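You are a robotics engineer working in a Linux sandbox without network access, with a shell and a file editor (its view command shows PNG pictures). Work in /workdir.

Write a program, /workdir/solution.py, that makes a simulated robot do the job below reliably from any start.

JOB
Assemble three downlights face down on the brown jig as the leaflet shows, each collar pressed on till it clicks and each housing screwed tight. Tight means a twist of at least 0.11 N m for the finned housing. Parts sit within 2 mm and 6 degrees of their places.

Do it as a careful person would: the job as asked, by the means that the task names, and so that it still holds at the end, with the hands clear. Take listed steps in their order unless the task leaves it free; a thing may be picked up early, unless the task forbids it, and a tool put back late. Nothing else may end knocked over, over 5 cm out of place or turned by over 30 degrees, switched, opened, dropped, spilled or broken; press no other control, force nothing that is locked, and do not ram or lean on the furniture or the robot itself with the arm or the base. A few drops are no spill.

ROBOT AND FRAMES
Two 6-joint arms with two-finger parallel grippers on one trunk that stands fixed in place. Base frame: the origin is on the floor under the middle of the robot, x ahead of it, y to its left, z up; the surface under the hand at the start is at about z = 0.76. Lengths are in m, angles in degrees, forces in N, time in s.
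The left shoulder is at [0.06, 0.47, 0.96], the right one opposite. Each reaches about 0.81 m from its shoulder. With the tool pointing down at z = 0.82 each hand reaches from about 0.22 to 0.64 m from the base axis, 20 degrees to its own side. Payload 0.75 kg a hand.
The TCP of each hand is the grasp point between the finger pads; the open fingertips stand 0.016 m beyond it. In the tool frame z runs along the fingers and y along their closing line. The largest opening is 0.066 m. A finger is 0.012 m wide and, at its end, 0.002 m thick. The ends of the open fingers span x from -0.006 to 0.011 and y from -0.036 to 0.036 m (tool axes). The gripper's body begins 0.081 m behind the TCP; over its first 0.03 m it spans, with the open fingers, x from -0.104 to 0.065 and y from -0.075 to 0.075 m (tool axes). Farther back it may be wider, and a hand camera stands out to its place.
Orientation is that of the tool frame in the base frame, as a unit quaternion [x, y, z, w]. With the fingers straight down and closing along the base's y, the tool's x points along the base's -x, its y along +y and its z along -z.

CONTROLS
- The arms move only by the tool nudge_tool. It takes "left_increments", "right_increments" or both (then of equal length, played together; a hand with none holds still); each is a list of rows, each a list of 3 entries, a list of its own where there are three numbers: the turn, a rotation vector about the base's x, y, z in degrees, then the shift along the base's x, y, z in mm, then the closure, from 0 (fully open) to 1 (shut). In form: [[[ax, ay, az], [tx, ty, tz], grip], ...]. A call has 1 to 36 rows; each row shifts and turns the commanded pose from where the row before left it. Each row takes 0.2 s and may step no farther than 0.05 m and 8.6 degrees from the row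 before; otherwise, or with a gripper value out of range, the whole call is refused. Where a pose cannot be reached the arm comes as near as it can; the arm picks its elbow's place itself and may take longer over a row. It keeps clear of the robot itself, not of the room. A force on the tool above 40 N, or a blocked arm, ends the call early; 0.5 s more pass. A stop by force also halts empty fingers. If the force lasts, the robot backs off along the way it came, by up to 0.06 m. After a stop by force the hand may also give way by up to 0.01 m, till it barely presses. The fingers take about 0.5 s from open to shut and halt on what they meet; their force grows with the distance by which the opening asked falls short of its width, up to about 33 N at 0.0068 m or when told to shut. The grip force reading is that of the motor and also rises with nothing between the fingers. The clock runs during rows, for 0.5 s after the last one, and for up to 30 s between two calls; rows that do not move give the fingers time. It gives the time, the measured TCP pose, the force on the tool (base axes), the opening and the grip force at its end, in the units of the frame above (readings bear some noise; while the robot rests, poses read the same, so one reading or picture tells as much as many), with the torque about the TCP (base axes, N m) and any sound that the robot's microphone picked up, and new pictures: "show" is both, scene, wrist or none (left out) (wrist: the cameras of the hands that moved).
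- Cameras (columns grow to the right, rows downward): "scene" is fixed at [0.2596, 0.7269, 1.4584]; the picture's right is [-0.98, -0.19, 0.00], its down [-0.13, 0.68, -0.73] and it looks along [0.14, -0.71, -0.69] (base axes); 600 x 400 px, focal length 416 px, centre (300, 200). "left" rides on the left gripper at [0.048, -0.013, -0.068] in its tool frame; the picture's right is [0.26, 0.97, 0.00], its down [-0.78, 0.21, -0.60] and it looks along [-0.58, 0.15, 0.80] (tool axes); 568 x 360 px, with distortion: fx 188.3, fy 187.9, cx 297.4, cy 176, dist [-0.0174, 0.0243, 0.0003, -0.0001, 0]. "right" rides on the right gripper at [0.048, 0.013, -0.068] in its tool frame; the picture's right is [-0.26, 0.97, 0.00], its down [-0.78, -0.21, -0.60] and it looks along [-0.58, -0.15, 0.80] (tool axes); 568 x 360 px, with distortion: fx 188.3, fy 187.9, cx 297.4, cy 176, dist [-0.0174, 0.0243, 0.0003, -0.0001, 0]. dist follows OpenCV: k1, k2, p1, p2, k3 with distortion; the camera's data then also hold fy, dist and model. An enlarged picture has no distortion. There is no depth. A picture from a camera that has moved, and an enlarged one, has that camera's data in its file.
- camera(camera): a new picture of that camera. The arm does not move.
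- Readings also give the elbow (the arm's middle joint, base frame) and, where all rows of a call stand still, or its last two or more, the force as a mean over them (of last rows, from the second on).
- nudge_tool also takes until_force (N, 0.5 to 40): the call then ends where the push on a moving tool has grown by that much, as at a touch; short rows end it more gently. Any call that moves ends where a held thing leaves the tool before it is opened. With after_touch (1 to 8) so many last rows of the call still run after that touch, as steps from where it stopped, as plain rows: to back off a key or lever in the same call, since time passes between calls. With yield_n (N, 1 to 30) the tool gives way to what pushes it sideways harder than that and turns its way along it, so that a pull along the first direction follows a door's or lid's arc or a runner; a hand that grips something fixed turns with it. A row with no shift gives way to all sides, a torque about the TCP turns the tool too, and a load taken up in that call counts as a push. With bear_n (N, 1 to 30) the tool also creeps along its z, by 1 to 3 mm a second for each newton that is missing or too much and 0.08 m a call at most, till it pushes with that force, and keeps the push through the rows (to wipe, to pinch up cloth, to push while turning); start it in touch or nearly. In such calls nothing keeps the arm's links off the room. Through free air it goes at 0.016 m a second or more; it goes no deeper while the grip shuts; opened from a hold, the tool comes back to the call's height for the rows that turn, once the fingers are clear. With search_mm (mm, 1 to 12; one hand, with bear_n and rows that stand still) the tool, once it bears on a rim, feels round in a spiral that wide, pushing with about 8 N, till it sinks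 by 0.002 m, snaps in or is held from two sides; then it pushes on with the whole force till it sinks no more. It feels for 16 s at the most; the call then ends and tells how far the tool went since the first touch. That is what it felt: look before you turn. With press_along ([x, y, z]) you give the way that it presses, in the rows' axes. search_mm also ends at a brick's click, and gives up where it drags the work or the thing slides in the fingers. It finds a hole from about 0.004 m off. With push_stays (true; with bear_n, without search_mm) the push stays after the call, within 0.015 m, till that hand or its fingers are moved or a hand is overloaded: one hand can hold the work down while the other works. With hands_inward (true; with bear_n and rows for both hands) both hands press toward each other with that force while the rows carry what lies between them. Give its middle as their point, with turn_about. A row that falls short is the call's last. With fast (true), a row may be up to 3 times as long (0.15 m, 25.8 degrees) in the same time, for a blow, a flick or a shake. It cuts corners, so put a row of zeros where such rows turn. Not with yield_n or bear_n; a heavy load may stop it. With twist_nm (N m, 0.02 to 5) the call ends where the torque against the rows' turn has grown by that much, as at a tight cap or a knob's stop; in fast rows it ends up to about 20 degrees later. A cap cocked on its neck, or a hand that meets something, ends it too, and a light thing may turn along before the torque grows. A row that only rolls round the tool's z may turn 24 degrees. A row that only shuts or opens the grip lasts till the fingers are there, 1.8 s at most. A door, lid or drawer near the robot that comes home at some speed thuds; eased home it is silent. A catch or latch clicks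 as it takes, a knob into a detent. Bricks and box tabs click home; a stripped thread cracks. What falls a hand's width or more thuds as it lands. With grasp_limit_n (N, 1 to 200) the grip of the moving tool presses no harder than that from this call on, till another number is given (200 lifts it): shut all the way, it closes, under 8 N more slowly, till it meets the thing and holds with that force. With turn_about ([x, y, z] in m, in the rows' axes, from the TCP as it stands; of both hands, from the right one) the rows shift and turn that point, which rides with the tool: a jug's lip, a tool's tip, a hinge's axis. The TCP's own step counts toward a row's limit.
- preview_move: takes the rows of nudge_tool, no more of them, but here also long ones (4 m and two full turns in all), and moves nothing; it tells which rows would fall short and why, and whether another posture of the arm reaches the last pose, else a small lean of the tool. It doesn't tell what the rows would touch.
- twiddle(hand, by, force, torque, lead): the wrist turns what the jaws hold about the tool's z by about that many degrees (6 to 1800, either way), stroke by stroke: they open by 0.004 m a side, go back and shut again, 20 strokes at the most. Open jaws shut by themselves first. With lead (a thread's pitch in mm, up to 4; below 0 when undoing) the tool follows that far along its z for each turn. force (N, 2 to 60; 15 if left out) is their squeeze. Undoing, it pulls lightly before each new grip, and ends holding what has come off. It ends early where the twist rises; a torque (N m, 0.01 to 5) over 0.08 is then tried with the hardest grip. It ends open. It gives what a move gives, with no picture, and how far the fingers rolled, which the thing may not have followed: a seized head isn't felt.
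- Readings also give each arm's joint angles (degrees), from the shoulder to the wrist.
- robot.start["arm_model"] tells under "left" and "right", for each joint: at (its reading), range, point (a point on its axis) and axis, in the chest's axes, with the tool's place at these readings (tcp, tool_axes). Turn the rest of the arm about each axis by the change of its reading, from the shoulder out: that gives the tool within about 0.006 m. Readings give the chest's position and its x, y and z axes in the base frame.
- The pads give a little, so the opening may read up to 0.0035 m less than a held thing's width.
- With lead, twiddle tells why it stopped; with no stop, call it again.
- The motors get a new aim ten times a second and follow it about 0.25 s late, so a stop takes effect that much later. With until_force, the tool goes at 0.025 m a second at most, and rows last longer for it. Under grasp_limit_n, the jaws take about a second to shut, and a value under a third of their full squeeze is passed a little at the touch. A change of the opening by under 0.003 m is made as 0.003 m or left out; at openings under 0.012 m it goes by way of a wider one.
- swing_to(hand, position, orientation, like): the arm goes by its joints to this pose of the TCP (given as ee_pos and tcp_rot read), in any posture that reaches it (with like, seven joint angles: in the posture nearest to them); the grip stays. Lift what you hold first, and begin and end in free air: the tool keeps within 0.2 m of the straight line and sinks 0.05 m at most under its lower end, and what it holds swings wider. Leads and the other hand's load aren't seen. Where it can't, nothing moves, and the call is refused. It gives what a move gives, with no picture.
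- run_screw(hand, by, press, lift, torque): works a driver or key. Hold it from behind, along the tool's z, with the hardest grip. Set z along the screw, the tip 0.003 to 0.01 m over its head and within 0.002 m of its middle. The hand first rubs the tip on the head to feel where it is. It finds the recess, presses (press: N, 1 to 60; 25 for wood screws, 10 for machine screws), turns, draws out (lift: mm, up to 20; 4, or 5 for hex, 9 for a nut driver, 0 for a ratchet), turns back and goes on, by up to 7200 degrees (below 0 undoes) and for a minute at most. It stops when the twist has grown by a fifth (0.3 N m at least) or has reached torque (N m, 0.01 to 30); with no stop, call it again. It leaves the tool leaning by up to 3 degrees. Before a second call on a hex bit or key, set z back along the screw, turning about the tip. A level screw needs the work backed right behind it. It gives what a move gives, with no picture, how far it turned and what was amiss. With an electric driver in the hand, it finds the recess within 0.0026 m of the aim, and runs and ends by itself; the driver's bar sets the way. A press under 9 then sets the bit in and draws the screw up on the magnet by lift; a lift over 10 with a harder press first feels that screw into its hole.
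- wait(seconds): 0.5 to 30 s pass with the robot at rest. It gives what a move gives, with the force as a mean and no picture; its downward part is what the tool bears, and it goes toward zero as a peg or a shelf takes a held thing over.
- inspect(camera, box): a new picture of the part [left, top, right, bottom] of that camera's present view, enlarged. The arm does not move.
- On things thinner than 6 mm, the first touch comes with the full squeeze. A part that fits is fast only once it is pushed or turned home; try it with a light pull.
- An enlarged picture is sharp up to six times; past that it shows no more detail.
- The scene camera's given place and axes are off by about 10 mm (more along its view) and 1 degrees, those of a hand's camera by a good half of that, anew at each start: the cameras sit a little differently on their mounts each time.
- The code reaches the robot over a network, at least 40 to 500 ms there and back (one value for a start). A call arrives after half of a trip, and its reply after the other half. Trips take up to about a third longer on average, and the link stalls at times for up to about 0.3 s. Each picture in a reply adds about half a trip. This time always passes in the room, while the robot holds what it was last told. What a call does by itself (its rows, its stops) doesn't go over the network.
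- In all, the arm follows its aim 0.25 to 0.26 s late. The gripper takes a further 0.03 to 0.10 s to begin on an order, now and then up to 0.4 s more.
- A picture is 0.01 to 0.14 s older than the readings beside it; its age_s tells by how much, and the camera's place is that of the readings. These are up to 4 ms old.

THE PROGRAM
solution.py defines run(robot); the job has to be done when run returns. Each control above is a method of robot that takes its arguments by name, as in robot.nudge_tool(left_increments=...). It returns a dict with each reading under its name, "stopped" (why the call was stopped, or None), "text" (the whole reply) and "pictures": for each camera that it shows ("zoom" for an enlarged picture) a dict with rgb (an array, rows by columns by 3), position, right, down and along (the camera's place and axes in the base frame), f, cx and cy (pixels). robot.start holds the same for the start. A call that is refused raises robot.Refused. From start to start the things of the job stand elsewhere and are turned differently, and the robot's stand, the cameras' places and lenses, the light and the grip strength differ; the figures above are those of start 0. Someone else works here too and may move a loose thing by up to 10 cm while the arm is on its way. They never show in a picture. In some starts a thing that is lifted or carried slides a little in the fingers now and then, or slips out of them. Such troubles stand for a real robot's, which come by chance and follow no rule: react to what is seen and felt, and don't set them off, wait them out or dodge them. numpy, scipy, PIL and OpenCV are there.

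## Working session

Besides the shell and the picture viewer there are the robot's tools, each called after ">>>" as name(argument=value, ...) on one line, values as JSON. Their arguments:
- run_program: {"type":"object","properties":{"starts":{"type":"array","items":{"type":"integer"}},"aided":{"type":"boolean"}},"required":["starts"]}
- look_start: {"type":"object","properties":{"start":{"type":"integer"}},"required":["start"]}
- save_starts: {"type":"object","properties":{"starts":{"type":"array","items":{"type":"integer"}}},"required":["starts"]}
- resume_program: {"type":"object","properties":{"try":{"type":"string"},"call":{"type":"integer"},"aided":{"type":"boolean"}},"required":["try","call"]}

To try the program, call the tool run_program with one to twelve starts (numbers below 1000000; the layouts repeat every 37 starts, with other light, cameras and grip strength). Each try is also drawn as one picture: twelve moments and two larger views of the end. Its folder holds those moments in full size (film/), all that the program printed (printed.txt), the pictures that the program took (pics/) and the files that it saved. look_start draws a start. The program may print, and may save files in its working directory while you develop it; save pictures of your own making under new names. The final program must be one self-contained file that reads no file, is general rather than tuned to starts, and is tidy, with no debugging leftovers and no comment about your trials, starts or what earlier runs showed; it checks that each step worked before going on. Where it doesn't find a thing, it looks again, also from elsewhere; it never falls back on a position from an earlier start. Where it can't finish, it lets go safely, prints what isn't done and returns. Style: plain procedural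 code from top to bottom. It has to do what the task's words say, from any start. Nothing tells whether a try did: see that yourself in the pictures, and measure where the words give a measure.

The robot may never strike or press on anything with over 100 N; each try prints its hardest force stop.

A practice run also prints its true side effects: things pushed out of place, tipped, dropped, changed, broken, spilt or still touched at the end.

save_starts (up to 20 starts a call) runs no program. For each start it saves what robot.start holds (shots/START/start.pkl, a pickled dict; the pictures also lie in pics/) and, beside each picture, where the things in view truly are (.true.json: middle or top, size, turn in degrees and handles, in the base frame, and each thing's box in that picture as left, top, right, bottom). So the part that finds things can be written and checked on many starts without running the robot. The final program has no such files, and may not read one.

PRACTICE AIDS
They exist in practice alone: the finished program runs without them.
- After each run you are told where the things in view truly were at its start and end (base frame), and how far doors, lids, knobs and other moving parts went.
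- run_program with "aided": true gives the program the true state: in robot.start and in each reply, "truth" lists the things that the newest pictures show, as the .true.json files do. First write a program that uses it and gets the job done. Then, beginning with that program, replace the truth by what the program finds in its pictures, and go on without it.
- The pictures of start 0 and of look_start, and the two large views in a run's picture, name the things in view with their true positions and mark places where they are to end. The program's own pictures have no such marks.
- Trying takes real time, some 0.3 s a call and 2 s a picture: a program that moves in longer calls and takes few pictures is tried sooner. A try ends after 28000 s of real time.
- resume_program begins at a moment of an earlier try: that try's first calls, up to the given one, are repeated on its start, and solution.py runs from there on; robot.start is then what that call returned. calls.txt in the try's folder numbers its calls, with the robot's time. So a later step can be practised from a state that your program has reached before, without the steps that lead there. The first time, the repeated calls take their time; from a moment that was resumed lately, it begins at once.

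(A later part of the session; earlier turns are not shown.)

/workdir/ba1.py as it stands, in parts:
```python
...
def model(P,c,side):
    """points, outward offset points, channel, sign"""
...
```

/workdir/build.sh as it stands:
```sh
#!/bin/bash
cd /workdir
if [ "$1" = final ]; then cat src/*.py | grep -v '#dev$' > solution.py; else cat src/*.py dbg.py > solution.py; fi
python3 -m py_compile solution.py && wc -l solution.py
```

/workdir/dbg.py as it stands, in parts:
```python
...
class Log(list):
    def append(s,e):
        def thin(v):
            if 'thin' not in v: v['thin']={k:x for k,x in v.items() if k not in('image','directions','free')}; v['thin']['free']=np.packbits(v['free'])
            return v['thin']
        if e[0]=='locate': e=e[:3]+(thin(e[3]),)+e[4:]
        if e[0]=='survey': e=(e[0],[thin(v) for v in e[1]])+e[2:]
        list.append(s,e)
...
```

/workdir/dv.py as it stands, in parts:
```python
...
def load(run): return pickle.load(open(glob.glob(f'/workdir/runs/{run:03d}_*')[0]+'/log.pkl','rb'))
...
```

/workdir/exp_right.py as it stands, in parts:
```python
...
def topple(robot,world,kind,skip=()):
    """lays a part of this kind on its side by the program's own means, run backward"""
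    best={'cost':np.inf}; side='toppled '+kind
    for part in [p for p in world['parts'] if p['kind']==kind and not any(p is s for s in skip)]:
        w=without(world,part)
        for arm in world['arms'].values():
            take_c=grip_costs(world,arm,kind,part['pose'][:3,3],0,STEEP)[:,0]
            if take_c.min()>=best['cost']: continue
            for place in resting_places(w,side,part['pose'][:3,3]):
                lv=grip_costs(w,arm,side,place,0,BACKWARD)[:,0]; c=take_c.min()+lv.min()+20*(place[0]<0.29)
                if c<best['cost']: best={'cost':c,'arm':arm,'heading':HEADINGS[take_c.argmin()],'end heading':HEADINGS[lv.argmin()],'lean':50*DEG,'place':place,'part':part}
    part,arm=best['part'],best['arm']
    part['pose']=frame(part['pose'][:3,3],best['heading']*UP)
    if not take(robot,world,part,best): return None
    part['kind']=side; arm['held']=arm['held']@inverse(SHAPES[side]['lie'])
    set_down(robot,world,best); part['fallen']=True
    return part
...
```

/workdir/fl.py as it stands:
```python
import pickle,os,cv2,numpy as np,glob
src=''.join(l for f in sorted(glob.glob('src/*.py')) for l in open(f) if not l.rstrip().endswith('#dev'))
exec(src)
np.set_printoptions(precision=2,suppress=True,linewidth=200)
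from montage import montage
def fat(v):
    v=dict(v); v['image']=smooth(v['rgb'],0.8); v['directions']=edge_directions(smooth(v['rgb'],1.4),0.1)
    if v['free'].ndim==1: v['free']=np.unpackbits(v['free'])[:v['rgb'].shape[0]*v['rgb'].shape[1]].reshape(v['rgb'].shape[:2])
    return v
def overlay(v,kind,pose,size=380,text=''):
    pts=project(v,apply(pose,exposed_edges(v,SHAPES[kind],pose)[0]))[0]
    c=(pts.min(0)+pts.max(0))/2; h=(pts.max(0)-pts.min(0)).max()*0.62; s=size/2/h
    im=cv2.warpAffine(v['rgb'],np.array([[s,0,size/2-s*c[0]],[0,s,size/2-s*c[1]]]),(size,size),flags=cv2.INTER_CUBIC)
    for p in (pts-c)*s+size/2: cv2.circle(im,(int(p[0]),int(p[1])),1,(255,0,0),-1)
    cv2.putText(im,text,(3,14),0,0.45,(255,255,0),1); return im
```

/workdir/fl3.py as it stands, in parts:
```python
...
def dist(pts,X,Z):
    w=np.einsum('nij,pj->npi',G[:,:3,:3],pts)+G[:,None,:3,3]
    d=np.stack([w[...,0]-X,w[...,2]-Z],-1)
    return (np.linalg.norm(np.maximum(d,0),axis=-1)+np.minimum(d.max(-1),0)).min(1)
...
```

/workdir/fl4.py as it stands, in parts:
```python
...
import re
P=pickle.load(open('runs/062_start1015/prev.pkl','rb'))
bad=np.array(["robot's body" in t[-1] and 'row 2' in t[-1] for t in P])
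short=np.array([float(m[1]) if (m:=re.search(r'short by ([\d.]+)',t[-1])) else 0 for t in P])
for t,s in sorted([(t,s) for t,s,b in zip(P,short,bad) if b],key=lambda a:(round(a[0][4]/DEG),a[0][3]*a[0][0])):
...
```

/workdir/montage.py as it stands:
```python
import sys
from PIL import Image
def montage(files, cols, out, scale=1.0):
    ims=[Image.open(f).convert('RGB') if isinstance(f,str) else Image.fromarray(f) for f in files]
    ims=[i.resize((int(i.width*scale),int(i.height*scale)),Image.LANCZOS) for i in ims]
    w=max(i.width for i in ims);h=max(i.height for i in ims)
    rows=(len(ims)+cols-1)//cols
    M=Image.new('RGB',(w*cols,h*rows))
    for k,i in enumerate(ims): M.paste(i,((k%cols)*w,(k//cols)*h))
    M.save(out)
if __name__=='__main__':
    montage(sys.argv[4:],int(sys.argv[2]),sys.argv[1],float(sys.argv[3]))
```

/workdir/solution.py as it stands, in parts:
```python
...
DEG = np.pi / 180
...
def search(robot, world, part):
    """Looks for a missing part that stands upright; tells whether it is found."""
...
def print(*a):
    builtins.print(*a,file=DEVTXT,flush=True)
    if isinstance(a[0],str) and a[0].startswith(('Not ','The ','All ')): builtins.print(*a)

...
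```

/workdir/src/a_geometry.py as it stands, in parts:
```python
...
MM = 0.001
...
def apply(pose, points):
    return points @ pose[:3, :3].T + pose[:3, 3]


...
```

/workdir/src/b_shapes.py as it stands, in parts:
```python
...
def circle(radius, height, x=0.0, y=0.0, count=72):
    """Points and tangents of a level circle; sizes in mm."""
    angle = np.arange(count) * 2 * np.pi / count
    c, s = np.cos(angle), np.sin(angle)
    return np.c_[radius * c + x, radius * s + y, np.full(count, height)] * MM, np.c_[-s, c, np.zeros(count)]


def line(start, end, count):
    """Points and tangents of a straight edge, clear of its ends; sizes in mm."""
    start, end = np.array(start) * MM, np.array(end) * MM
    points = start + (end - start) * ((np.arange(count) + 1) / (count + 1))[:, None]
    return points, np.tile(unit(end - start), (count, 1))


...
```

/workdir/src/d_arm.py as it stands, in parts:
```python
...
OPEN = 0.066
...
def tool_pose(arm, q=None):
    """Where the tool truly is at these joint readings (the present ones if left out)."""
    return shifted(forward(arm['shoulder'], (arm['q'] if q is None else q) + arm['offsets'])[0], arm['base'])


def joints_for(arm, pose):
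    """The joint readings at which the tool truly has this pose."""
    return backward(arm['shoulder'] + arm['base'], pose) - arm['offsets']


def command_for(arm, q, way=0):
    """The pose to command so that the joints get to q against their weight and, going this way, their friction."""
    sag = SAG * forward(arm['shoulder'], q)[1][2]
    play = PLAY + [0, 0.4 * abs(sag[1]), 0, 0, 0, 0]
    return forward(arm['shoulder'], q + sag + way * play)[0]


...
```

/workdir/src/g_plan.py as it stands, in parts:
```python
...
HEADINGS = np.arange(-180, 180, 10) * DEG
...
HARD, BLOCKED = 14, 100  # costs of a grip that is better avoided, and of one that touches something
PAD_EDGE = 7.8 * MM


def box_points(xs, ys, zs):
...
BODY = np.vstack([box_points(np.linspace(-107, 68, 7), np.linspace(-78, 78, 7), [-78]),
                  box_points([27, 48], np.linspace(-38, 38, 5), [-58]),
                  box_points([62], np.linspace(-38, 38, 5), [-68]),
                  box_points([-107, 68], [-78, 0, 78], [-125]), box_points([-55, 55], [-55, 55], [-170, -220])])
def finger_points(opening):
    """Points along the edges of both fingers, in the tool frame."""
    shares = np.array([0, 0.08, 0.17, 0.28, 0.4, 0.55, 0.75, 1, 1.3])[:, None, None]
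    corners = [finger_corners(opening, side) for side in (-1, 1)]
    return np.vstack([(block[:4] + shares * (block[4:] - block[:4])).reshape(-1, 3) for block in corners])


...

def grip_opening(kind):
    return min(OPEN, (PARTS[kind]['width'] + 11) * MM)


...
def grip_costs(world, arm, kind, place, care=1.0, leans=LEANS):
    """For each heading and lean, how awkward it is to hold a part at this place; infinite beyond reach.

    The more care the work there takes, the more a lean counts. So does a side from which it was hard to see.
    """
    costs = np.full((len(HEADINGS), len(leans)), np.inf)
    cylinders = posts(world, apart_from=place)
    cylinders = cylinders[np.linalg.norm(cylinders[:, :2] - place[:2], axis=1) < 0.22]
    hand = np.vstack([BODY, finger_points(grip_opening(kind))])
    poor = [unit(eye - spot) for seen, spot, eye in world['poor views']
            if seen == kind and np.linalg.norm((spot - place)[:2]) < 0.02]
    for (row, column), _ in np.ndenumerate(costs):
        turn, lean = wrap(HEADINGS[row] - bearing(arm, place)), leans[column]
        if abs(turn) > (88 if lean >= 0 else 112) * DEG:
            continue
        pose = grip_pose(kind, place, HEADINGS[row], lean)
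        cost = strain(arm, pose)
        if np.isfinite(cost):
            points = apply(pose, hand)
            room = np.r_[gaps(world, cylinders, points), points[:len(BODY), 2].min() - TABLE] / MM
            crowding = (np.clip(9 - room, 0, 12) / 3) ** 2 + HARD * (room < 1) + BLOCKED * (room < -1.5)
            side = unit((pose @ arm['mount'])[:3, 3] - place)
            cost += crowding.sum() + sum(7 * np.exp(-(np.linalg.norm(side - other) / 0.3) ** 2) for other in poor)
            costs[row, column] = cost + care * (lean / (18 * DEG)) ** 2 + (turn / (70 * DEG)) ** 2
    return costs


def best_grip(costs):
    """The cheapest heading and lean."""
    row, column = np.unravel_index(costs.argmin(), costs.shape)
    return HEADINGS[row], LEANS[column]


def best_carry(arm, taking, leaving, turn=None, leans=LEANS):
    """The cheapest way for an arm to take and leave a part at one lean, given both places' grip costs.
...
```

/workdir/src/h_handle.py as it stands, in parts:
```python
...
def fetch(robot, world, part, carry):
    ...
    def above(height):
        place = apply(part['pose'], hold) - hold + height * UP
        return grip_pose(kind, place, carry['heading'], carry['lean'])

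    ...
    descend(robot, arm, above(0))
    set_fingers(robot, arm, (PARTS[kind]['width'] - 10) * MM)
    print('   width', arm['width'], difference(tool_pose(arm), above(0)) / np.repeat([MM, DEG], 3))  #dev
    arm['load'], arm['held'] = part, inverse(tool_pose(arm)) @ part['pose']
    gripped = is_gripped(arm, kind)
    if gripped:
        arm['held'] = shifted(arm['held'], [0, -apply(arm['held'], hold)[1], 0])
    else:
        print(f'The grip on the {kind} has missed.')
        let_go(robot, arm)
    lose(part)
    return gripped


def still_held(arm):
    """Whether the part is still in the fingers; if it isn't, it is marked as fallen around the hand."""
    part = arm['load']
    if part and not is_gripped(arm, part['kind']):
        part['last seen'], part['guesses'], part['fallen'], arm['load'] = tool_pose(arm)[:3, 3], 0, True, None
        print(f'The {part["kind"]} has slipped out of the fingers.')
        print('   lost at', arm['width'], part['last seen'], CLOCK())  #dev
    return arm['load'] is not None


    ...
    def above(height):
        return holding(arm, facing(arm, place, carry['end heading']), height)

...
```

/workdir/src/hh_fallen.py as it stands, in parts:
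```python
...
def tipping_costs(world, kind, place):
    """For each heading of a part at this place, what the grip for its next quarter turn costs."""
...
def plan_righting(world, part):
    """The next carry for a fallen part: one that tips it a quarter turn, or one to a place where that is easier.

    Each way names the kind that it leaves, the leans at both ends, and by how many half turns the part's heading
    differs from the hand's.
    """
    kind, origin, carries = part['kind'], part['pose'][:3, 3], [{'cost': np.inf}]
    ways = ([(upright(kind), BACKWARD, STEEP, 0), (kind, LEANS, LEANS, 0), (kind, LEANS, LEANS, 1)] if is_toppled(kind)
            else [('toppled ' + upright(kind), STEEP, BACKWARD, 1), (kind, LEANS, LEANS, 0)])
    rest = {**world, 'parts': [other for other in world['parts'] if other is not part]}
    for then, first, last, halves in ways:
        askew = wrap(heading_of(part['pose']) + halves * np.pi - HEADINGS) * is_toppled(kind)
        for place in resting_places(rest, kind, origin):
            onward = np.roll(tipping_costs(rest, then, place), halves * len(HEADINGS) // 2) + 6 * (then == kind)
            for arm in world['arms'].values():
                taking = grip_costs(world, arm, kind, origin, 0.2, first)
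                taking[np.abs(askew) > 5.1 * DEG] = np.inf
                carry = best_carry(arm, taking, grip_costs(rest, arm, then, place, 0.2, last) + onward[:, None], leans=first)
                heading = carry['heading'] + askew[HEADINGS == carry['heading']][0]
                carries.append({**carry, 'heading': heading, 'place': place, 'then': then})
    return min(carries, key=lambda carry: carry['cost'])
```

```bash
cd /workdir && cp old/final_b.py solution.py; cat > fl5.py <<'E'
from fl import *
import re,collections
P=pickle.load(open('runs/062_start1015/prev.pkl','rb'))+pickle.load(open('runs/063_start1015/prev.pkl','rb'))
print(collections.Counter(re.sub(r'[-\d.]+','#',t[-1])[:80] for t in P).most_common(8))
P=[t for t in P if 'row 1' not in t[-1]]
bad=np.array(["robot's body" in t[-1] and 'row 2' in t[-1] for t in P])
short=np.array([float(m[1]) if (m:=re.search(r'short by ([\d.]+)',t[-1])) else 0 for t in P])
G=np.array([t[6] for t in P]); B=G.copy(); B[:,2,3]+=short*bad
Y=np.abs(G[:,1,3]); L=np.array([round(t[4]/DEG) for t in P])
for lo in np.arange(0,0.5,0.05): s=(Y>lo)&(Y<lo+0.05); print(round(lo,2),s.sum(),bad[s].sum())
for l in sorted(set(L)): s=L==l; print(l,s.sum(),bad[s].sum(),G[s&bad,0,3].max(initial=0).round(3),G[s&~bad&(Y<0.25),0,3].min().round(3))
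def gap(G,p,n):
    S=p[3:].reshape(n,3); pts=np.c_[S[:,0],np.zeros(n),S[:,1]]
    w=np.einsum('nij,pj->npi',G[:,:3,:3],pts)+G[:,None,:3,3]
    d=np.stack([w[...,0]-p[0],np.abs(w[...,1])-p[2],w[...,2]-p[1]],-1)
    return (np.linalg.norm(np.maximum(d,0),axis=-1)+np.minimum(d.max(-1),0)-S[:,2]).min(1)
rng=np.random.default_rng(0)
for n in (1,2,3):
    best=None
    for k in range(25):
        p0=np.r_[rng.uniform(0.12,0.22),rng.uniform(0.72,0.85),rng.uniform(0.2,0.5),np.c_[rng.uniform(-.04,.04,n),rng.uniform(-.2,0,n),rng.uniform(.03,.12,n)].ravel()]
        f=lambda p:np.r_[gap(B[bad],p,n),np.minimum(gap(G[~bad],p,n),0)]*1e3
        r=least_squares(f,p0,loss='soft_l1',max_nfev=60)
        if best is None or r.cost<best.cost: best=r
    g=gap(G,best.x,n)*1e3
    print(n,round(best.cost,1),best.x*1e3,'missed',(g[bad]>0).sum(),g[bad].max().round(1),'false',(g[~bad]<0).sum(),g[~bad].min().round(1))
E
python3 fl5.py
```

```text
[('every row is in reach', 1012), ("left hand would fall short: row # (row #: the arm would meet the robot's body; s", 197), ("right hand would fall short: row # (row #: the arm would meet the robot's body; ", 194), ('right hand would fall short: row # (row #: the arm is stretched; short by # m an', 6), ('left hand would fall short: row # (row #: the arm is stretched; short by # m and', 5), ('right hand would fall short: row #, # (row #: the arm is stretched; short by # m', 4), ('left hand would fall short: row # (row #: joint # at its end (# is at the should', 1), ('left hand would fall short: row #, # (row #: the arm is stretched; short by # m ', 1)]
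0.0 268 86
0.05 262 66
0.1 237 58
0.15 199 50
0.2 159 35
0.25 76 26
0.3 76 27
0.35 77 29
0.4 41 12
0.45 8 2
-40 366 62 0.328 0.249
0 173 76 0.245 0.209
8 92 50 0.241 0.207
15 105 61 0.247 0.217
21 163 40 0.251 0.219
32 156 23 0.273 0.233
43 130 29 0.275 0.221
50 218 50 0.28 0.225
1 3854.0 [-686076.24 -396931.55 1060022.89     -12.42     -52.47  793256.14] missed 65 36.8 false 52 -20.9
2 2199.8 [237.2  897.58 480.92  -7.38 -20.12 -21.42  -9.18 -88.9   -2.89] missed 56 36.4 false 61 -20.5
3 1816.5 [ 361.92 1013.29  700.01   -6.68  -11.25 -146.09  -36.3  -103.65 -128.54   -6.2   -72.73 -130.26] missed 56 14.9 false 47 -16.3
```

```bash
cd /workdir && cat > fl6.py <<'E'
exec(open('fl5.py').read().split('def gap')[0].replace('print(','(lambda *a:0)('))
import matplotlib
E
python3 -c "import matplotlib" 2>&1; cat > fl6.py <<'E'
exec(open('fl5.py').read().split('def gap')[0].replace('print(','(lambda *a:0)('))
im=np.full((2*420,4*380,3),255,np.uint8)
for k,l in enumerate(sorted(set(L))):
    ox,oy=k%4*380,k//4*420
    cv2.putText(im,f'lean {l}',(ox+5,oy+15),0,0.5,(0,0,0),1)
    for x in np.arange(0.2,0.38,0.02):
        v=int(oy+410-(x-0.19)*2200); cv2.line(im,(ox,v),(ox+370,v),(220,220,220),1); cv2.putText(im,f'{x:.2f}',(ox,v),0,0.35,(0,0,0),1)
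    cv2.line(im,(ox+190,oy),(ox+190,oy+410),(220,220,220),1)
    for t,g,b,s in zip(P,G,bad,short):
        if round(t[4]/DEG)!=l: continue
        h=np.arctan2(-g[0,1],g[1,1])/DEG
        cv2.circle(im,(int(ox+190+h),int(oy+410-(g[0,3]-0.19)*2200)),int(2+s*100*b),(0,0,255) if b else (0,160,0),1 if b else -1)
cv2.imwrite('v/keep.png',im)
E
python3 fl6.py
```

```text
Traceback (most recent call last):
  File "<string>", line 1, in <module>
    import matplotlib
ModuleNotFoundError: No module named 'matplotlib'
```

View /workdir/v/keep.png

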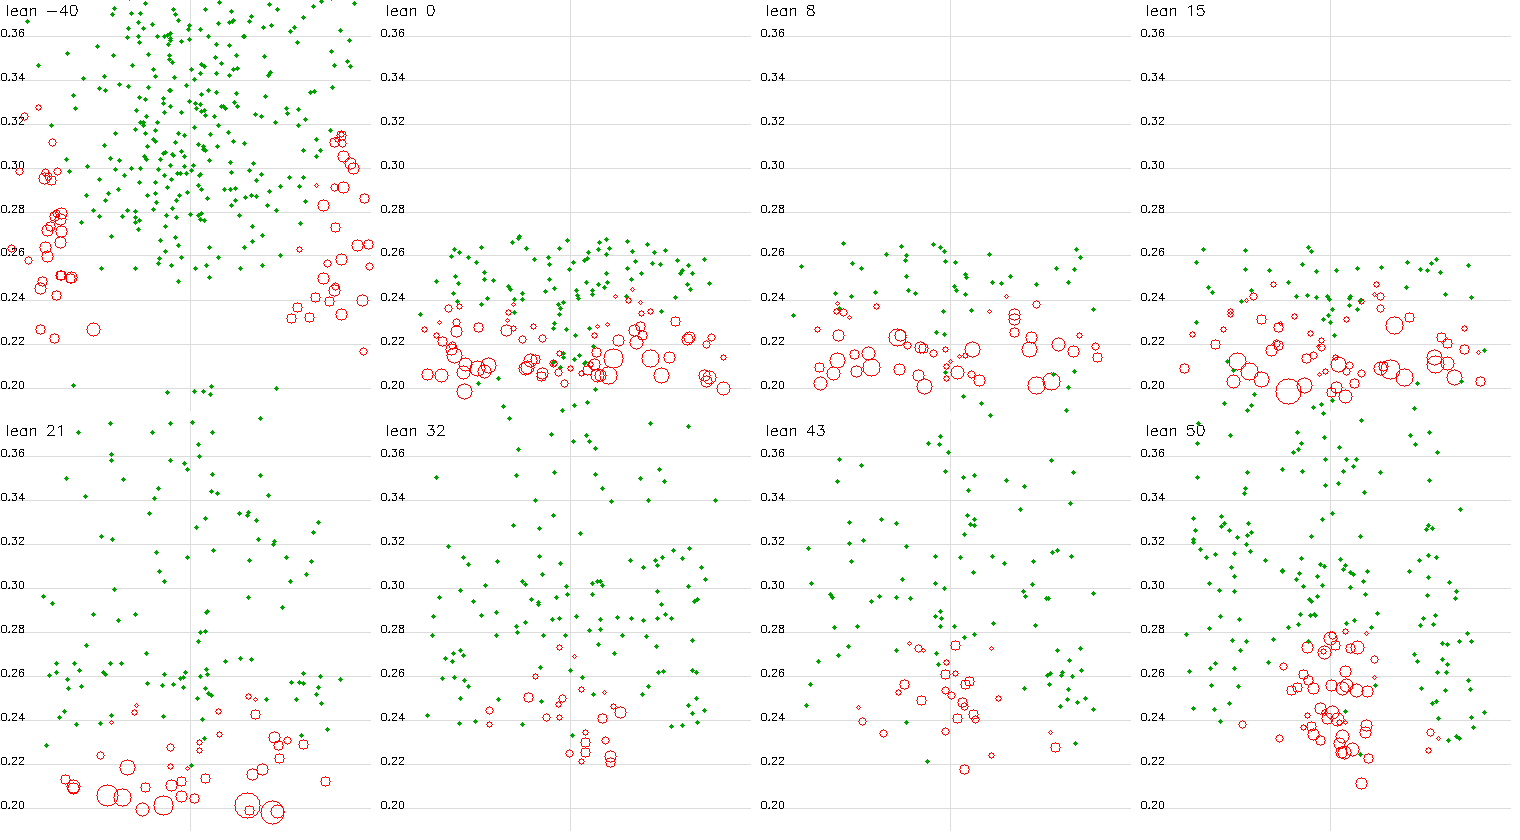

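```bash
cd /workdir && cat > fl7.py <<'E'
exec(open('fl5.py').read().split('def gap')[0].replace('print(','(lambda *a:0)('))
def dist(pts,X,Z,G):
    w=np.einsum('nij,pj->npi',G[:,:3,:3],pts)+G[:,None,:3,3]
    d=np.stack([w[...,0]-X,w[...,2]-Z],-1)
    return (np.linalg.norm(np.maximum(d,0),axis=-1)+np.minimum(d.max(-1),0)).min(1)
def report(name,g):
    g=g*1e3; print(name,'missed',(g[bad]>0).sum(),g[bad].max().round(1),'false',(g[~bad]<0).sum(),g[~bad].min().round(1))
rng=np.random.default_rng(0)
def fit(name,model,p0,sd,tries=12):
    best=None
    for k in range(tries):
        f=lambda p:np.r_[model(p,B[bad]),np.minimum(model(p,G[~bad]),0)]*1e3
        r=least_squares(f,np.array(p0)+rng.normal(size=len(p0))*sd,loss='soft_l1',max_nfev=40)
        if best is None or r.cost<best.cost: best=r
    print(round(best.cost),best.x*1e3); report(name,model(best.x,G))
fit('BODY',lambda p,G:dist(BODY,p[0],p[1],G)-p[2],[0.14,0.8,0.02],0.01,4)
fit('BODY+fingers',lambda p,G:dist(np.vstack([BODY,finger_points(OPEN)]),p[0],p[1],G)-p[2],[0.14,0.8,0.02],0.01,4)
def boxpts(p): return np.stack(np.meshgrid(np.linspace(p[3],p[4],4),np.linspace(-p[5],p[5],3),np.linspace(p[6],p[7],4)),-1).reshape(-1,3)
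fit('box',lambda p,G:dist(boxpts(p),p[0],p[1],G)-p[2],[0.16,0.8,0.02,-0.08,0.04,0.06,-0.07,-0.12],0.015)
fit('box+tip',lambda p,G:dist(np.vstack([boxpts(p),[[0,p[8],p[9]],[0,-p[8],p[9]]]]),p[0],p[1],G)-p[2],[0.16,0.8,0.02,-0.08,0.04,0.06,-0.07,-0.12,0.04,0],0.015)
E
python3 fl7.py
```

```text
6169 [ 674.13 1468.03 -561.09]
BODY missed 146 55.2 false 47 -44.0
2807 [198.61 845.17 -16.25]
BODY+fingers missed 17 4.8 false 117 -31.4
2294 [ 1933.5   2644.39 -1750.23   -26.31    11.59    42.14   -42.03  -244.06]
box missed 101 27.6 false 20 -15.0
1772 [ 163.32  827.11   39.98  -43.1    24.68   43.65  -79.71 -320.01   28.92  -11.13]
box+tip missed 64 29.3 false 35 -15.3
```

```bash
cd /workdir && python3 - <<'E'
import re
p='src/g_plan.py'; s=open(p).read()
s=s.replace('''def grip_opening(kind):''','''def stand_gap(arm, pose, hand):
    """How far the hand's points stay from the zone around the robot's own stand, where the arm stops short."""
    x, _, z = apply(command_for(arm, joints_for(arm, pose)), hand).T
    return np.maximum(x - STAND_FRONT, z - STAND_TOP).min()


def grip_opening(kind):''')
s=s.replace('''PAD_EDGE = 7.8 * MM
''','''PAD_EDGE = 7.8 * MM
STAND_FRONT, STAND_TOP = 0.183, 0.83
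''')
s=s.replace('''            costs[row, column] = cost + care''','''            cost += HARD * np.clip(1 - stand_gap(arm, pose, hand) / 0.006, 0, 2)
            costs[row, column] = cost + care''')
open(p,'w').write(s)
p='src/h_handle.py'; s=open(p).read()
s=s.replace('''        print(f'The grip on the {kind} has missed.')
''','''        print(f'The grip on the {kind} has missed.')
        world['poor views'].append((kind, part['pose'][:3, 3], (above(0) @ arm['mount'])[:3, 3]))
''')
open(p,'w').write(s)
E
cat > fl8.py <<'E'
exec(open('fl5.py').read().split('def gap')[0].replace('print(','(lambda *a:0)('))
for op in (OPEN,0.037):
  hand=np.vstack([BODY,finger_points(op)])
  for X,Z in ((0.183,0.83),(0.19,0.83),(0.19,0.825),(0.2,0.825),(0.2,0.82),(0.205,0.815)):
    w=np.einsum('nij,pj->npi',G[:,:3,:3],hand)+G[:,None,:3,3]
    g=np.maximum(w[...,0]-X,w[...,2]-Z).min(1)*1e3
    print(op,X,Z,'missed',[(g[bad&(short>0.002)]>t).sum() for t in (0,3,6)],g[bad].max().round(1),'false',[(g[~bad]<t).sum() for t in (6,0,-6)],g[~bad].min().round(1))
E
python3 fl8.py
```

```text
0.066 0.183 0.83 missed [np.int64(12), np.int64(3), np.int64(0)] 4.2 false [np.int64(229), np.int64(131), np.int64(69)] -32.1
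0.066 0.19 0.83 missed [np.int64(0), np.int64(0), np.int64(0)] -1.6 false [np.int64(296), np.int64(194), np.int64(99)] -37.4
0.066 0.19 0.825 missed [np.int64(3), np.int64(0), np.int64(0)] 2.6 false [np.int64(258), np.int64(149), np.int64(82)] -33.9
0.066 0.2 0.825 missed [np.int64(1), np.int64(0), np.int64(0)] 1.0 false [np.int64(356), np.int64(253), np.int64(156)] -43.4
0.066 0.2 0.82 missed [np.int64(4), np.int64(1), np.int64(0)] 6.0 false [np.int64(318), np.int64(221), np.int64(128)] -43.4
0.066 0.205 0.815 missed [np.int64(10), np.int64(3), np.int64(2)] 11.0 false [np.int64(337), np.int64(234), np.int64(151)] -42.3
0.037 0.183 0.83 missed [np.int64(62), np.int64(38), np.int64(11)] 9.4 false [np.int64(179), np.int64(119), np.int64(69)] -32.1
0.037 0.19 0.83 missed [np.int64(28), np.int64(10), np.int64(0)] 5.4 false [np.int64(223), np.int64(147), np.int64(88)] -37.4
0.037 0.19 0.825 missed [np.int64(40), np.int64(15), np.int64(4)] 8.8 false [np.int64(188), np.int64(114), np.int64(78)] -33.9
0.037 0.2 0.825 missed [np.int64(3), np.int64(0), np.int64(0)] 2.3 false [np.int64(291), np.int64(179), np.int64(113)] -43.4
0.037 0.2 0.82 missed [np.int64(15), np.int64(2), np.int64(0)] 6.0 false [np.int64(245), np.int64(149), np.int64(93)] -43.4
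0.037 0.205 0.815 missed [np.int64(15), np.int64(5), np.int64(2)] 11.0 false [np.int64(260), np.int64(157), np.int64(99)] -42.3
```

```bash
cd /workdir && sed -i 's/^STAND_FRONT, STAND_TOP = 0.183, 0.83/STAND_FRONT, STAND_TOP = 0.19, 0.83/' src/g_plan.py && cat > fl9.py <<'E'
from fl import *
import time
W=pickle.load(open('w1015.pkl','rb')); W['parts']=[]; print(W['jig'][:3,3],[a['base'] for a in W['arms'].values()])
real=stand_gap
for kind in ('lens','ring','housing'):
  for x in (0.225,0.24,0.255,0.27,0.3):
    row=[]
    for y in (0.0,0.2,0.42):
        c=[]
        for f in (lambda *a:1.0,real):
            stand_gap=f; t=time.time(); C=grip_costs(W,W['arms'][1],kind,np.array([x,y,0.76])); dt=time.time()-t
            h,l=best_grip(C); c.append(f'{C.min():4.1f}({h/DEG:4.0f},{l/DEG:2.0f}) n={(C<C.min()+4).sum():3d} {dt*1e3:.0f}ms')
        row.append(' > '.join(c))
    print(kind,x,' | '.join(row))
E
python3 fl9.py
```

```text
[ 0.47 -0.03  0.76] [array([ 0.  , -0.01, -0.  ]), array([ 0.01, -0.01,  0.  ])]
lens 0.225  0.5( -20, 0) n= 16 42ms >  0.5( -20, 0) n= 16 42ms |  0.5( -10, 0) n=  6 33ms >  0.5( -10, 0) n=  6 34ms |  3.3( -10, 0) n=  4 23ms >  3.3( -10, 0) n=  4 22ms
lens 0.24  0.0( -60, 0) n= 49 43ms >  0.0( -60, 0) n= 49 43ms |  0.1( -40, 0) n= 26 37ms >  0.1( -40, 0) n= 26 36ms |  2.5( -20, 0) n= 10 23ms >  2.5( -20, 0) n= 10 24ms
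lens 0.255  0.0( -70, 0) n= 69 50ms >  0.0( -70, 0) n= 69 50ms |  0.0( -50, 0) n= 51 37ms >  0.0( -50, 0) n= 51 37ms |  1.9( -10, 0) n= 27 24ms >  1.9( -10, 0) n= 27 24ms
lens 0.27  0.0( -70, 0) n= 73 50ms >  0.0( -70, 0) n= 73 51ms |  0.0( -50, 0) n= 58 39ms >  0.0( -50, 0) n= 58 38ms |  1.4( -10, 0) n= 43 28ms >  1.4( -10, 0) n= 43 27ms
lens 0.3  0.0( -60, 0) n= 84 54ms >  0.0( -60, 0) n= 84 54ms |  0.0( -50, 0) n= 62 38ms >  0.0( -50, 0) n= 62 38ms |  0.8( -10, 0) n= 49 26ms >  0.8( -10, 0) n= 49 26ms
ring 0.225  0.8( -10, 0) n=  7 42ms >  0.8( -10, 0) n=  7 41ms |  0.5( -10, 0) n=  3 35ms >  0.5( -10, 0) n=  3 34ms |  3.3( -10, 0) n=  3 23ms >  3.3( -10, 0) n=  3 23ms
ring 0.24  0.2( -40, 0) n= 24 43ms >  0.2( -40, 0) n= 24 42ms |  0.2( -30, 0) n= 13 38ms >  0.2( -30, 0) n= 13 38ms |  2.5( -20, 0) n=  7 24ms >  2.5( -20, 0) n=  7 24ms
ring 0.255  0.0( -70, 0) n= 61 50ms >  0.0( -70, 0) n= 61 51ms |  0.0( -50, 0) n= 44 37ms >  0.0( -50, 0) n= 44 37ms |  1.9( -10, 0) n= 22 24ms >  1.9( -10, 0) n= 22 24ms
ring 0.27  0.0( -70, 0) n= 73 49ms >  0.0( -70, 0) n= 73 49ms |  0.0( -50, 0) n= 58 39ms >  0.0( -50, 0) n= 58 39ms |  1.4( -10, 0) n= 42 26ms >  1.4( -10, 0) n= 42 26ms
ring 0.3  0.0( -60, 0) n= 84 53ms >  0.0( -60, 0) n= 84 53ms |  0.0( -50, 0) n= 62 38ms >  0.0( -50, 0) n= 62 38ms |  0.8( -10, 0) n= 49 25ms >  0.8( -10, 0) n= 49 26ms
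housing 0.225  0.3( -30, 0) n= 26 44ms >  0.3( -30, 0) n= 26 43ms |  0.3( -20, 0) n= 16 38ms >  0.3( -20, 0) n= 16 38ms |  0.8( -20, 0) n= 12 28ms >  0.8( -20, 0) n= 12 28ms
housing 0.24  0.0( -70, 0) n= 88 42ms >  0.0( -70, 0) n= 88 44ms |  0.0( -60, 0) n= 75 43ms >  0.0( -60, 0) n= 75 42ms |  0.5( -20, 0) n= 36 32ms >  0.5( -20, 0) n= 36 31ms
housing 0.255  0.0( -70, 0) n= 94 49ms >  0.0( -70, 0) n= 94 49ms |  0.0( -50, 0) n= 83 42ms >  0.0( -50, 0) n= 83 43ms |  0.2( -10, 0) n= 65 34ms >  0.2( -10, 0) n= 65 33ms
housing 0.27  0.0( -70, 0) n= 95 53ms >  0.0( -70, 0) n= 95 53ms |  0.0( -50, 0) n= 83 43ms >  0.0( -50, 0) n= 83 43ms |  0.0( -10, 0) n= 68 36ms >  0.0( -10, 0) n= 68 38ms
housing 0.3  0.0( -60, 0) n= 96 56ms >  0.0( -60, 0) n= 96 55ms |  0.0( -50, 0) n= 79 43ms >  0.0( -50, 0) n= 79 43ms |  0.0( -10, 0) n= 67 36ms >  0.0( -10, 0) n= 67 35ms
```

```bash
cd /workdir && python3 mkexp.py exp_right.py w1015.pkl "TESTS=('lens reversed','led reversed')"
```

```text
(no output)
```

>>> resume_program(try="060_start1015", call=93, aided=true)

```text
start 1015: the program ran to its end; ended at 805 s after 322 calls; force stops 0; side effects: none; picture: runs/064_start1015/film.png
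truly, at the start (base frame, m): trim ring middle [0.287, 0.285, 0.766], turned -2.0 degrees; small bowl middle [0.277, 0.446, 0.773], turned -34.0 degrees; led module middle [0.356, 0.001, 0.765], turned -42.0 degrees; trim ring middle [0.408, 0.257, 0.766], turned -103.0 degrees; small bowl middle [0.417, 0.363, 0.773], turned -85.0 degrees; led module middle [0.311, -0.447, 0.765], turned 128.0 degrees; trim ring middle [0.545, 0.23, 0.766], turned 89.0 degrees; small bowl middle [0.429, 0.435, 0.773], turned 77.0 degrees; spot lens middle [0.266, 0.152, 0.765], turned -67.0 degrees; led module middle [0.402, -0.354, 0.765], turned 43.0 degrees; small collar middle [0.303, -0.32, 0.771], turned 126.0 degrees; finned housing middle [0.291, -0.208, 0.791], turned -145.0 degrees; small collar middle [0.367, -0.289, 0.771], turned -174.0 degrees; finned housing middle [0.586, -0.266, 0.791], turned -126.0 degrees; small collar middle [0.506, -0.259, 0.771], turned -4.0 degrees; finned housing middle [0.702, -0.298, 0.791], turned 42.0 degrees
truly, at the end (base frame, m): trim ring middle [0.287, 0.285, 0.766], turned -2.0 degrees; small bowl middle [0.277, 0.446, 0.773], turned -34.0 degrees; spot lens middle [0.261, 0.048, 0.765], turned -173.0 degrees; led module middle [0.356, 0.001, 0.765], turned -42.0 degrees; trim ring middle [0.408, 0.257, 0.766], turned -103.0 degrees; small bowl middle [0.417, 0.363, 0.773], turned -85.0 degrees; spot lens middle [0.538, 0.038, 0.765], turned -80.0 degrees; led module middle [0.311, -0.447, 0.765], turned 128.0 degrees; trim ring middle [0.545, 0.23, 0.766], turned 89.0 degrees; small bowl middle [0.429, 0.435, 0.773], turned 77.0 degrees; spot lens middle [0.266, 0.152, 0.765], turned -67.0 degrees; led module middle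 [0.29, -0.012, 0.765], turned -96.0 degrees; small collar middle [0.303, -0.32, 0.771], turned 126.0 degrees; finned housing middle [0.291, -0.208, 0.791], turned -145.0 degrees; small collar middle [0.367, -0.289, 0.771], turned -174.0 degrees; finned housing middle [0.586, -0.266, 0.791], turned -126.0 degrees
The toppled lens is being set upright.
The toppled lens is being set upright.
The upturned lens is being set upright.
The upturned lens is being set upright.
The upturned lens is being set upright.
The upturned lens is being set upright.
The upturned lens is being set upright.
The upturned lens is being set upright.
The upturned lens is being set upright.
The upturned lens is being set upright.
The verdict lens reversed upturned lens NOT READY len(261,48,0-10,t180) t=474.9 call=163 cpu=40
The toppled led is being set upright.
The toppled led is being set upright.
The upturned led is being set upright.
The upturned led is being set upright.
The upturned led is being set upright.
The upturned led is being set upright.
The upturned led is being set upright.
The upturned led is being set upright.
The upturned led is being set upright.
The upturned led is being set upright.
The verdict led reversed upturned led NOT READY mod(290,-12,0-9,t180) t=804.8 call=322 cpu=84
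```

```bash
cd /workdir && cp old/final_b.py solution.py; cut -c1-170 runs/064_start1015/dev.txt | head -70; echo ...; grep -A28 -n "toppled led is being" runs/064_start1015/dev.txt | cut -c1-170 | sed -n 8,70p
```

```text
lens [ 0.34 -0.08  0.76] left 1.6 [-100. -100.   50.] [0.34 0.12 0.76] t=148.4 call=3 cpu=0
     fetch  lens 0.91 [-0.08  0.1   0.07 -0.04 -0.13 -0.  ]
     fetch  lens 0.79 [ 0.1  -0.36  0.19 -0.15 -0.03 -0.01]
   width 0.0252 [-0.37 -0.06  0.74 -0.01  0.15 -0.01]
     held  toppled lens 0.8 [ 0.13 -0.38 -0.29  0.28  0.04 -0.1 ]
   set down [-0.63  1.49 -0.59]
The toppled lens is being set upright.
toppled lens [0.33 0.12 0.76] left 7.7 [-100.  -90.   15.] [ 0.29 -0.09  0.76] t=178.4 call=18 cpu=4
     fetch  toppled lens 0.75 [-0.73 -0.13 -0.57 -0.07  0.01  0.17]
     fetch  toppled lens 0.76 [-0.32 -0.17 -0.23 -0.08  0.01  0.03]
   width 0.0255 [-0.03  0.46 -0.69 -0.14 -0.03 -0.2 ]
     held  toppled lens 0.74 [ 0.4  -0.9  -0.25 -0.1   0.17 -0.01]
   set down [ 0.32  0.73 -0.86]
The toppled lens is being set upright.
toppled lens [ 0.29 -0.09  0.76] right 3.8 [ 91. 100. -40.] [ 0.29 -0.    0.76] t=204.4 call=31 cpu=7
     fetch  toppled lens 0.66 [-0.89  0.82 -1.14  0.53 -0.   -0.08]
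     fetch  toppled lens 0.66 [ 0.12 -0.14 -0.4   0.01  0.    0.01]
   width 0.0252 [-0.04 -0.7  -1.03 -0.15  0.12 -0.17]
     held  lens 0.64 [-0.18  0.79 -0.68 -0.52  0.05 -0.  ]
     held LOOSE lens 0.56 [-0.06  0.24 -0.09  1.24  0.22 -0.01]
   set down [-0.08  0.5   0.15]
     examine  lens 0.63 [ 0.    0.   -0.02  0.   -0.03  0.  ]
     examine LOOSE lens 0.67 [  1.45   0.92   1.23  15.99 -17.7   -0.24]
     examine  lens 0.63 [-0.61  0.11  0.04 -0.09 -0.07 -0.  ]
     examine LOOSE lens 0.67 [-0.66  1.89  1.14 24.34  4.07  0.89]
   way lens [0.63 0.63] [290.36  -3.68 759.64] 0 len(290,5,0-10,t180)
     examine  toppled lens 0.21 [-2.68  3.64  0.29 -0.06 -0.04 -0.71]
     examine LOOSE toppled lens 0.46 [  3.15  -5.21  -4.59 -22.19 -21.05  -1.85]
   POOR view toppled lens 0.21
     examine  toppled lens 0.33 [ 0.07 -0.08 -0.03 -0.   -0.   -0.55]
     examine LOOSE toppled lens 0.61 [  2.59  -4.04  -5.95 -23.12 -20.04  -1.05]
   way toppled lens [0.61 0.21] [294.48  -9.14 754.04] 128 len(290,5,0-10,t180)
     examine  upturned lens 0.91 [ 0.1   0.16 -0.56  0.08 -0.14  0.  ]
     examine  upturned lens 0.89 [-0.58  0.27 -0.51  0.02  0.1   0.01]
   way upturned lens [0.91 0.89] [290.42  -3.63 757.69] -4 len(290,5,0-10,t180)
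The upturned lens is being set upright.
upturned lens [ 0.29 -0.    0.76] left 6.2 [-60. -60.   0.] [0.31 0.07 0.76] t=254.6 call=52 cpu=19
     fetch  upturned lens 0.89 [ 0.39  0.27  1.55 -0.43 -0.17 -0.16]
     fetch  upturned lens 0.9 [-0.01  0.22 -0.01 -0.18 -0.01 -0.07]
   width 0.0252 [-0.25  0.96 -2.46  0.14 -0.02 -0.26]
     held  upturned lens 0.58 [ 0.83  0.2   0.46  2.84 -2.8  -0.02]
     held LOOSE upturned lens 0.58 [ 0.85  0.23  0.49  3.17 -3.28  0.08]
   set down [-0.86  0.75 -1.15]
The upturned lens is being set upright.
upturned lens [0.3  0.07 0.76] left 6.3 [-60. -70.   0.] [0.26 0.04 0.76] t=295.1 call=66 cpu=21
     fetch  upturned lens 0.9 [ 0.1  -0.96 -0.93 -0.27 -0.39 -0.01]
     fetch  upturned lens 0.9 [ 0.06  0.52  0.36 -0.11 -0.2   0.  ]
   width 0.0252 [-0.89  0.46 -0.71  0.05  0.02 -0.04]
     held  upturned lens 0.57 [ 0.71  0.32  0.48  2.58 -2.49 -0.06]
     held LOOSE upturned lens 0.59 [ 0.7   0.4   0.58  2.87 -2.81  0.1 ]
   set down [ 0.41 -0.3  -1.17]
The upturned lens is being set upright.
upturned lens [0.26 0.04 0.76] left 6.2 [-60. -60.   0.] [0.31 0.07 0.76] t=317.8 call=79 cpu=24
     fetch  upturned lens 0.9 [-0.16  0.69 -0.75 -0.26 -0.42 -0.01]
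     fetch  upturned lens 0.9 [-0.17 -0.06  0.16 -0.12 -0.14 -0.01]
   width 0.0258 [-0.36  0.4  -1.64  0.06  0.04 -0.04]
     held  upturned lens 0.57 [ 1.01 -0.1   0.02  2.1  -3.41 -0.09]
     held LOOSE upturned lens 0.58 [ 1.05 -0.09  0.01  2.31 -3.92 -0.02]
   set down [-0.02 -0.21 -0.99]
The upturned lens is being set upright.
upturned lens [0.3  0.07 0.76] left 6.3 [-60. -70.   0.] [0.26 0.04 0.76] t=340.5 call=92 cpu=27
     fetch  upturned lens 0.9 [-0.32  0.13 -0.83 -0.25 -0.38 -0.01]
     fetch  upturned lens 0.9 [ 0.08 -0.08  0.26 -0.14 -0.18 -0.01]
   width 0.0255 [ 0.08  0.66 -0.84  0.23  0.07  0.09]
     held  upturned lens 0.59 [ 0.78  0.09  0.39  0.84 -3.34 -0.05]
     held LOOSE upturned lens 0.59 [ 0.8   0.11  0.41  0.96 -3.66 -0.04]
   set down [-0.34 -0.25 -1.01]
The upturned lens is being set upright.
upturned lens [0.26 0.04 0.76] left 6.2 [-70. -60.   0.] [0.31 0.07 0.76] t=363.2 call=105 cpu=30
     fetch  upturned lens 0.89 [-0.06  0.48 -0.58 -0.31 -0.35 -0.01]
...
116-   POOR view toppled led 0.47
117-   width 0.0281 [-0.29 -0.28  0.55 -0.12  0.15 -0.07]
118-     held  toppled led 0.4 [-0.17 -0.77  0.07  0.61 -0.18  1.99]
119-     held LOOSE toppled led 0.38 [ 0.3   0.83  1.2   4.23 -2.05  1.61]
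120-   POOR view toppled led 0.4
121-   set down [-0.14 -0.87 -0.09]
122:The toppled led is being set upright.
123-toppled led [0.34 0.08 0.76] left 3.4 [-111. -100.  -40.] [ 0.29 -0.02  0.76] t=546.2 call=193 cpu=50
124-     fetch  toppled led 0.73 [ 1.41 -1.34 -0.19 -0.77  0.29  1.44]
125-     fetch  toppled led 0.71 [-0.17 -0.19 -0.26 -0.18  0.06  0.05]
126-   width 0.029 [ 0.16  0.02 -1.03  0.22  0.11 -0.01]
127-     held  led 0.76 [-0.1  -0.11  1.51 -0.33  0.38  0.  ]
128-   set down [ 0.31 -1.14  1.24]
129-     examine  led 0.59 [ 0.6   0.18 -0.74  0.07 -0.   -0.  ]
130-     examine LOOSE led 0.63 [ 0.68  0.28 -1.14 -1.58  0.22  0.1 ]
131-   POOR view led 0.59
132-     examine  led 0.48 [-0.08  0.16 -0.43  0.13  0.1   0.  ]
133-     examine LOOSE led 0.6 [-0.67  0.63 -1.68  0.25  4.46 -0.07]
134-   POOR view led 0.48
135-   way led [0.59 0.48] [290.69 -22.28 757.86] -3 mod(291,-14,0-9,t180)
136-     examine  toppled led 0.28 [ 0.15 -0.09 -0.26 -0.02 -0.    0.72]
137-     examine LOOSE toppled led 0.28 [  4.25   1.42  -0.36 -16.09  -9.36  -2.68]
138-   POOR view toppled led 0.28
139-     examine  toppled led 0.21 [-1.71 -0.92 -0.39  0.01 -0.02  0.13]
140-     examine LOOSE toppled led 0.39 [  2.45  -3.8   -5.69 -34.22   0.27  -3.25]
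141-   POOR view toppled led 0.21
142-   way toppled led [0.28 0.21] [287.87 -28.42 759.52] 101 mod(291,-14,0-9,t180)
143-     examine  upturned led 0.88 [ 0.24  0.39 -1.31  0.17 -0.15 -0.  ]
144-     examine  upturned led 0.89 [-0.2   0.58 -1.46  0.17  0.13  0.04]
145-   way upturned led [0.89 0.88] [290.06 -22.38 757.85] 4 mod(291,-14,0-9,t180)
146-The upturned led is being set upright.
147-upturned led [ 0.29 -0.02  0.76] left 6.3 [-60. -50.   0.] [0.34 0.09 0.76] t=594.7 call=214 cpu=63
148-     fetch  upturned led 0.82 [ 0.63  0.34  1.47 -0.22 -0.21 -0.06]
149-     fetch  upturned led 0.73 [ 0.1  -0.    0.33 -0.01 -0.01  0.  ]
150-   width 0.0281 [-0.63  0.74 -0.03  0.08  0.17 -0.11]
```

```bash
cd /workdir && python3 - <<'E'
p='src/hh_fallen.py'; s=open(p).read()
s=s.replace('''            onward = np.roll(tipping_costs(rest, then, place), halves * len(HEADINGS) // 2) + 6 * (then == kind)
''','''            onward = np.roll(tipping_costs(rest, then, place), halves * len(HEADINGS) // 2)[:, None]
            onward += (9 + 2 * part['carries']) * (then == kind)
''')
s=s.replace('''                carry = best_carry(arm, taking, grip_costs(rest, arm, then, place, 0.2, last) + onward[:, None], leans=first)
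''','''                carry = best_carry(arm, taking, grip_costs(rest, arm, then, place, 0.2, last) + onward, leans=first)
''')
open(p,'w').write(s)
p='src/h_handle.py'; s=open(p).read()
s=s.replace('''        part['last seen'], part['guesses'], part['fallen'], arm['load'] = tool_pose(arm)[:3, 3], 0, True, None
''','''        part.update({'last seen': tool_pose(arm)[:3, 3], 'fallen': True, 'guesses': 0, 'carries': 0})
        arm['load'] = None
''')
open(p,'w').write(s)
p='exp_right.py'; s=open(p).read()
s=s.replace("part['fallen']=True","part['fallen']=True; part['carries']=0")
open(p,'w').write(s)
E
python3 mkexp.py exp_right.py w1015.pkl "TESTS=('lens reversed','led reversed','housing reversed','collar lost')"
```

```text
(no output)
```

>>> resume_program(try="060_start1015", call=93, aided=true)

```text
start 1015: the program ran to its end; ended at 1212 s after 455 calls; force stops 0; side effects: none; picture: runs/065_start1015/film.png
truly, at the start (base frame, m): trim ring middle [0.287, 0.285, 0.766], turned -2.0 degrees; small bowl middle [0.277, 0.446, 0.773], turned -34.0 degrees; led module middle [0.356, 0.001, 0.765], turned -42.0 degrees; trim ring middle [0.408, 0.257, 0.766], turned -103.0 degrees; small bowl middle [0.417, 0.363, 0.773], turned -85.0 degrees; led module middle [0.311, -0.447, 0.765], turned 128.0 degrees; trim ring middle [0.545, 0.23, 0.766], turned 89.0 degrees; small bowl middle [0.429, 0.435, 0.773], turned 77.0 degrees; spot lens middle [0.266, 0.152, 0.765], turned -67.0 degrees; led module middle [0.402, -0.354, 0.765], turned 43.0 degrees; small collar middle [0.303, -0.32, 0.771], turned 126.0 degrees; finned housing middle [0.291, -0.208, 0.791], turned -145.0 degrees; small collar middle [0.367, -0.289, 0.771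], turned -174.0 degrees; finned housing middle [0.586, -0.266, 0.791], turned -126.0 degrees; small collar middle [0.506, -0.259, 0.771], turned -4.0 degrees; finned housing middle [0.702, -0.298, 0.791], turned 42.0 degrees
truly, at the end (base frame, m): trim ring middle [0.287, 0.285, 0.766], turned -2.0 degrees; small bowl middle [0.277, 0.446, 0.773], turned -34.0 degrees; spot lens middle [0.26, 0.049, 0.765], turned -178.0 degrees; led module middle [0.356, 0.001, 0.765], turned -42.0 degrees; small bowl middle [0.417, 0.363, 0.773], turned -85.0 degrees; spot lens middle [0.538, 0.038, 0.765], turned -80.0 degrees; led module middle [0.311, -0.447, 0.765], turned 128.0 degrees; trim ring middle [0.545, 0.23, 0.766], turned 89.0 degrees; small bowl middle [0.429, 0.435, 0.773], turned 77.0 degrees; spot lens middle [0.266, 0.152, 0.765], turned -67.0 degrees; led module middle [0.291, -0.01, 0.765], turned 87.0 degrees; small collar middle [0.303, -0.32, 0.771], turned 126.0 degrees; finned housing middle [0.33, 0.175, 0.788], turned 148.0 degrees; small collar middle [0.367, -0.289, 0.771], turned -174.0 degrees; finned housing middle [0.586, -0.266, 0.791], turned -126.0 degrees; small collar middle [0.366, -0.128, 0.771], turned 8.0 degrees
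The toppled lens is being set upright.
The toppled lens is being set upright.
The upturned lens is being set upright.
The upturned lens is being set upright.
The upturned lens is being set upright.
The upturned lens is being set upright.
The upturned lens is being set upright.
The upturned lens is being set upright.
The upturned lens is being set upright.
The upturned lens is being set upright.
The verdict lens reversed upturned lens NOT READY len(260,49,0-10,t180) t=459.3 call=160 cpu=43
The toppled led is being set upright.
The fallen led is looked for.
The toppled led is being set upright.
The verdict led reversed led ready mod(291,-10,0-9,t0) t=647.2 call=219 cpu=111
The toppled housing is being set upright.
The toppled housing is being set upright.
The upturned housing is being set upright.
The upturned housing is being set upright.
The upturned housing is being set upright.
The upturned housing is being set upright.
The upturned housing is being set upright.
The upturned housing is being set upright.
The upturned housing is being set upright.
The upturned housing is being set upright.
The verdict housing reversed toppled housing NOT READY hou(330,175,-13-68,t92,y148) t=1006.7 call=377 cpu=179
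The fallen collar is looked for.
The toppled collar is being set upright.
The toppled collar is being set upright.
The verdict collar lost collar ready col(366,-128,0-23,t0) t=1212.0 call=455 cpu=234
```

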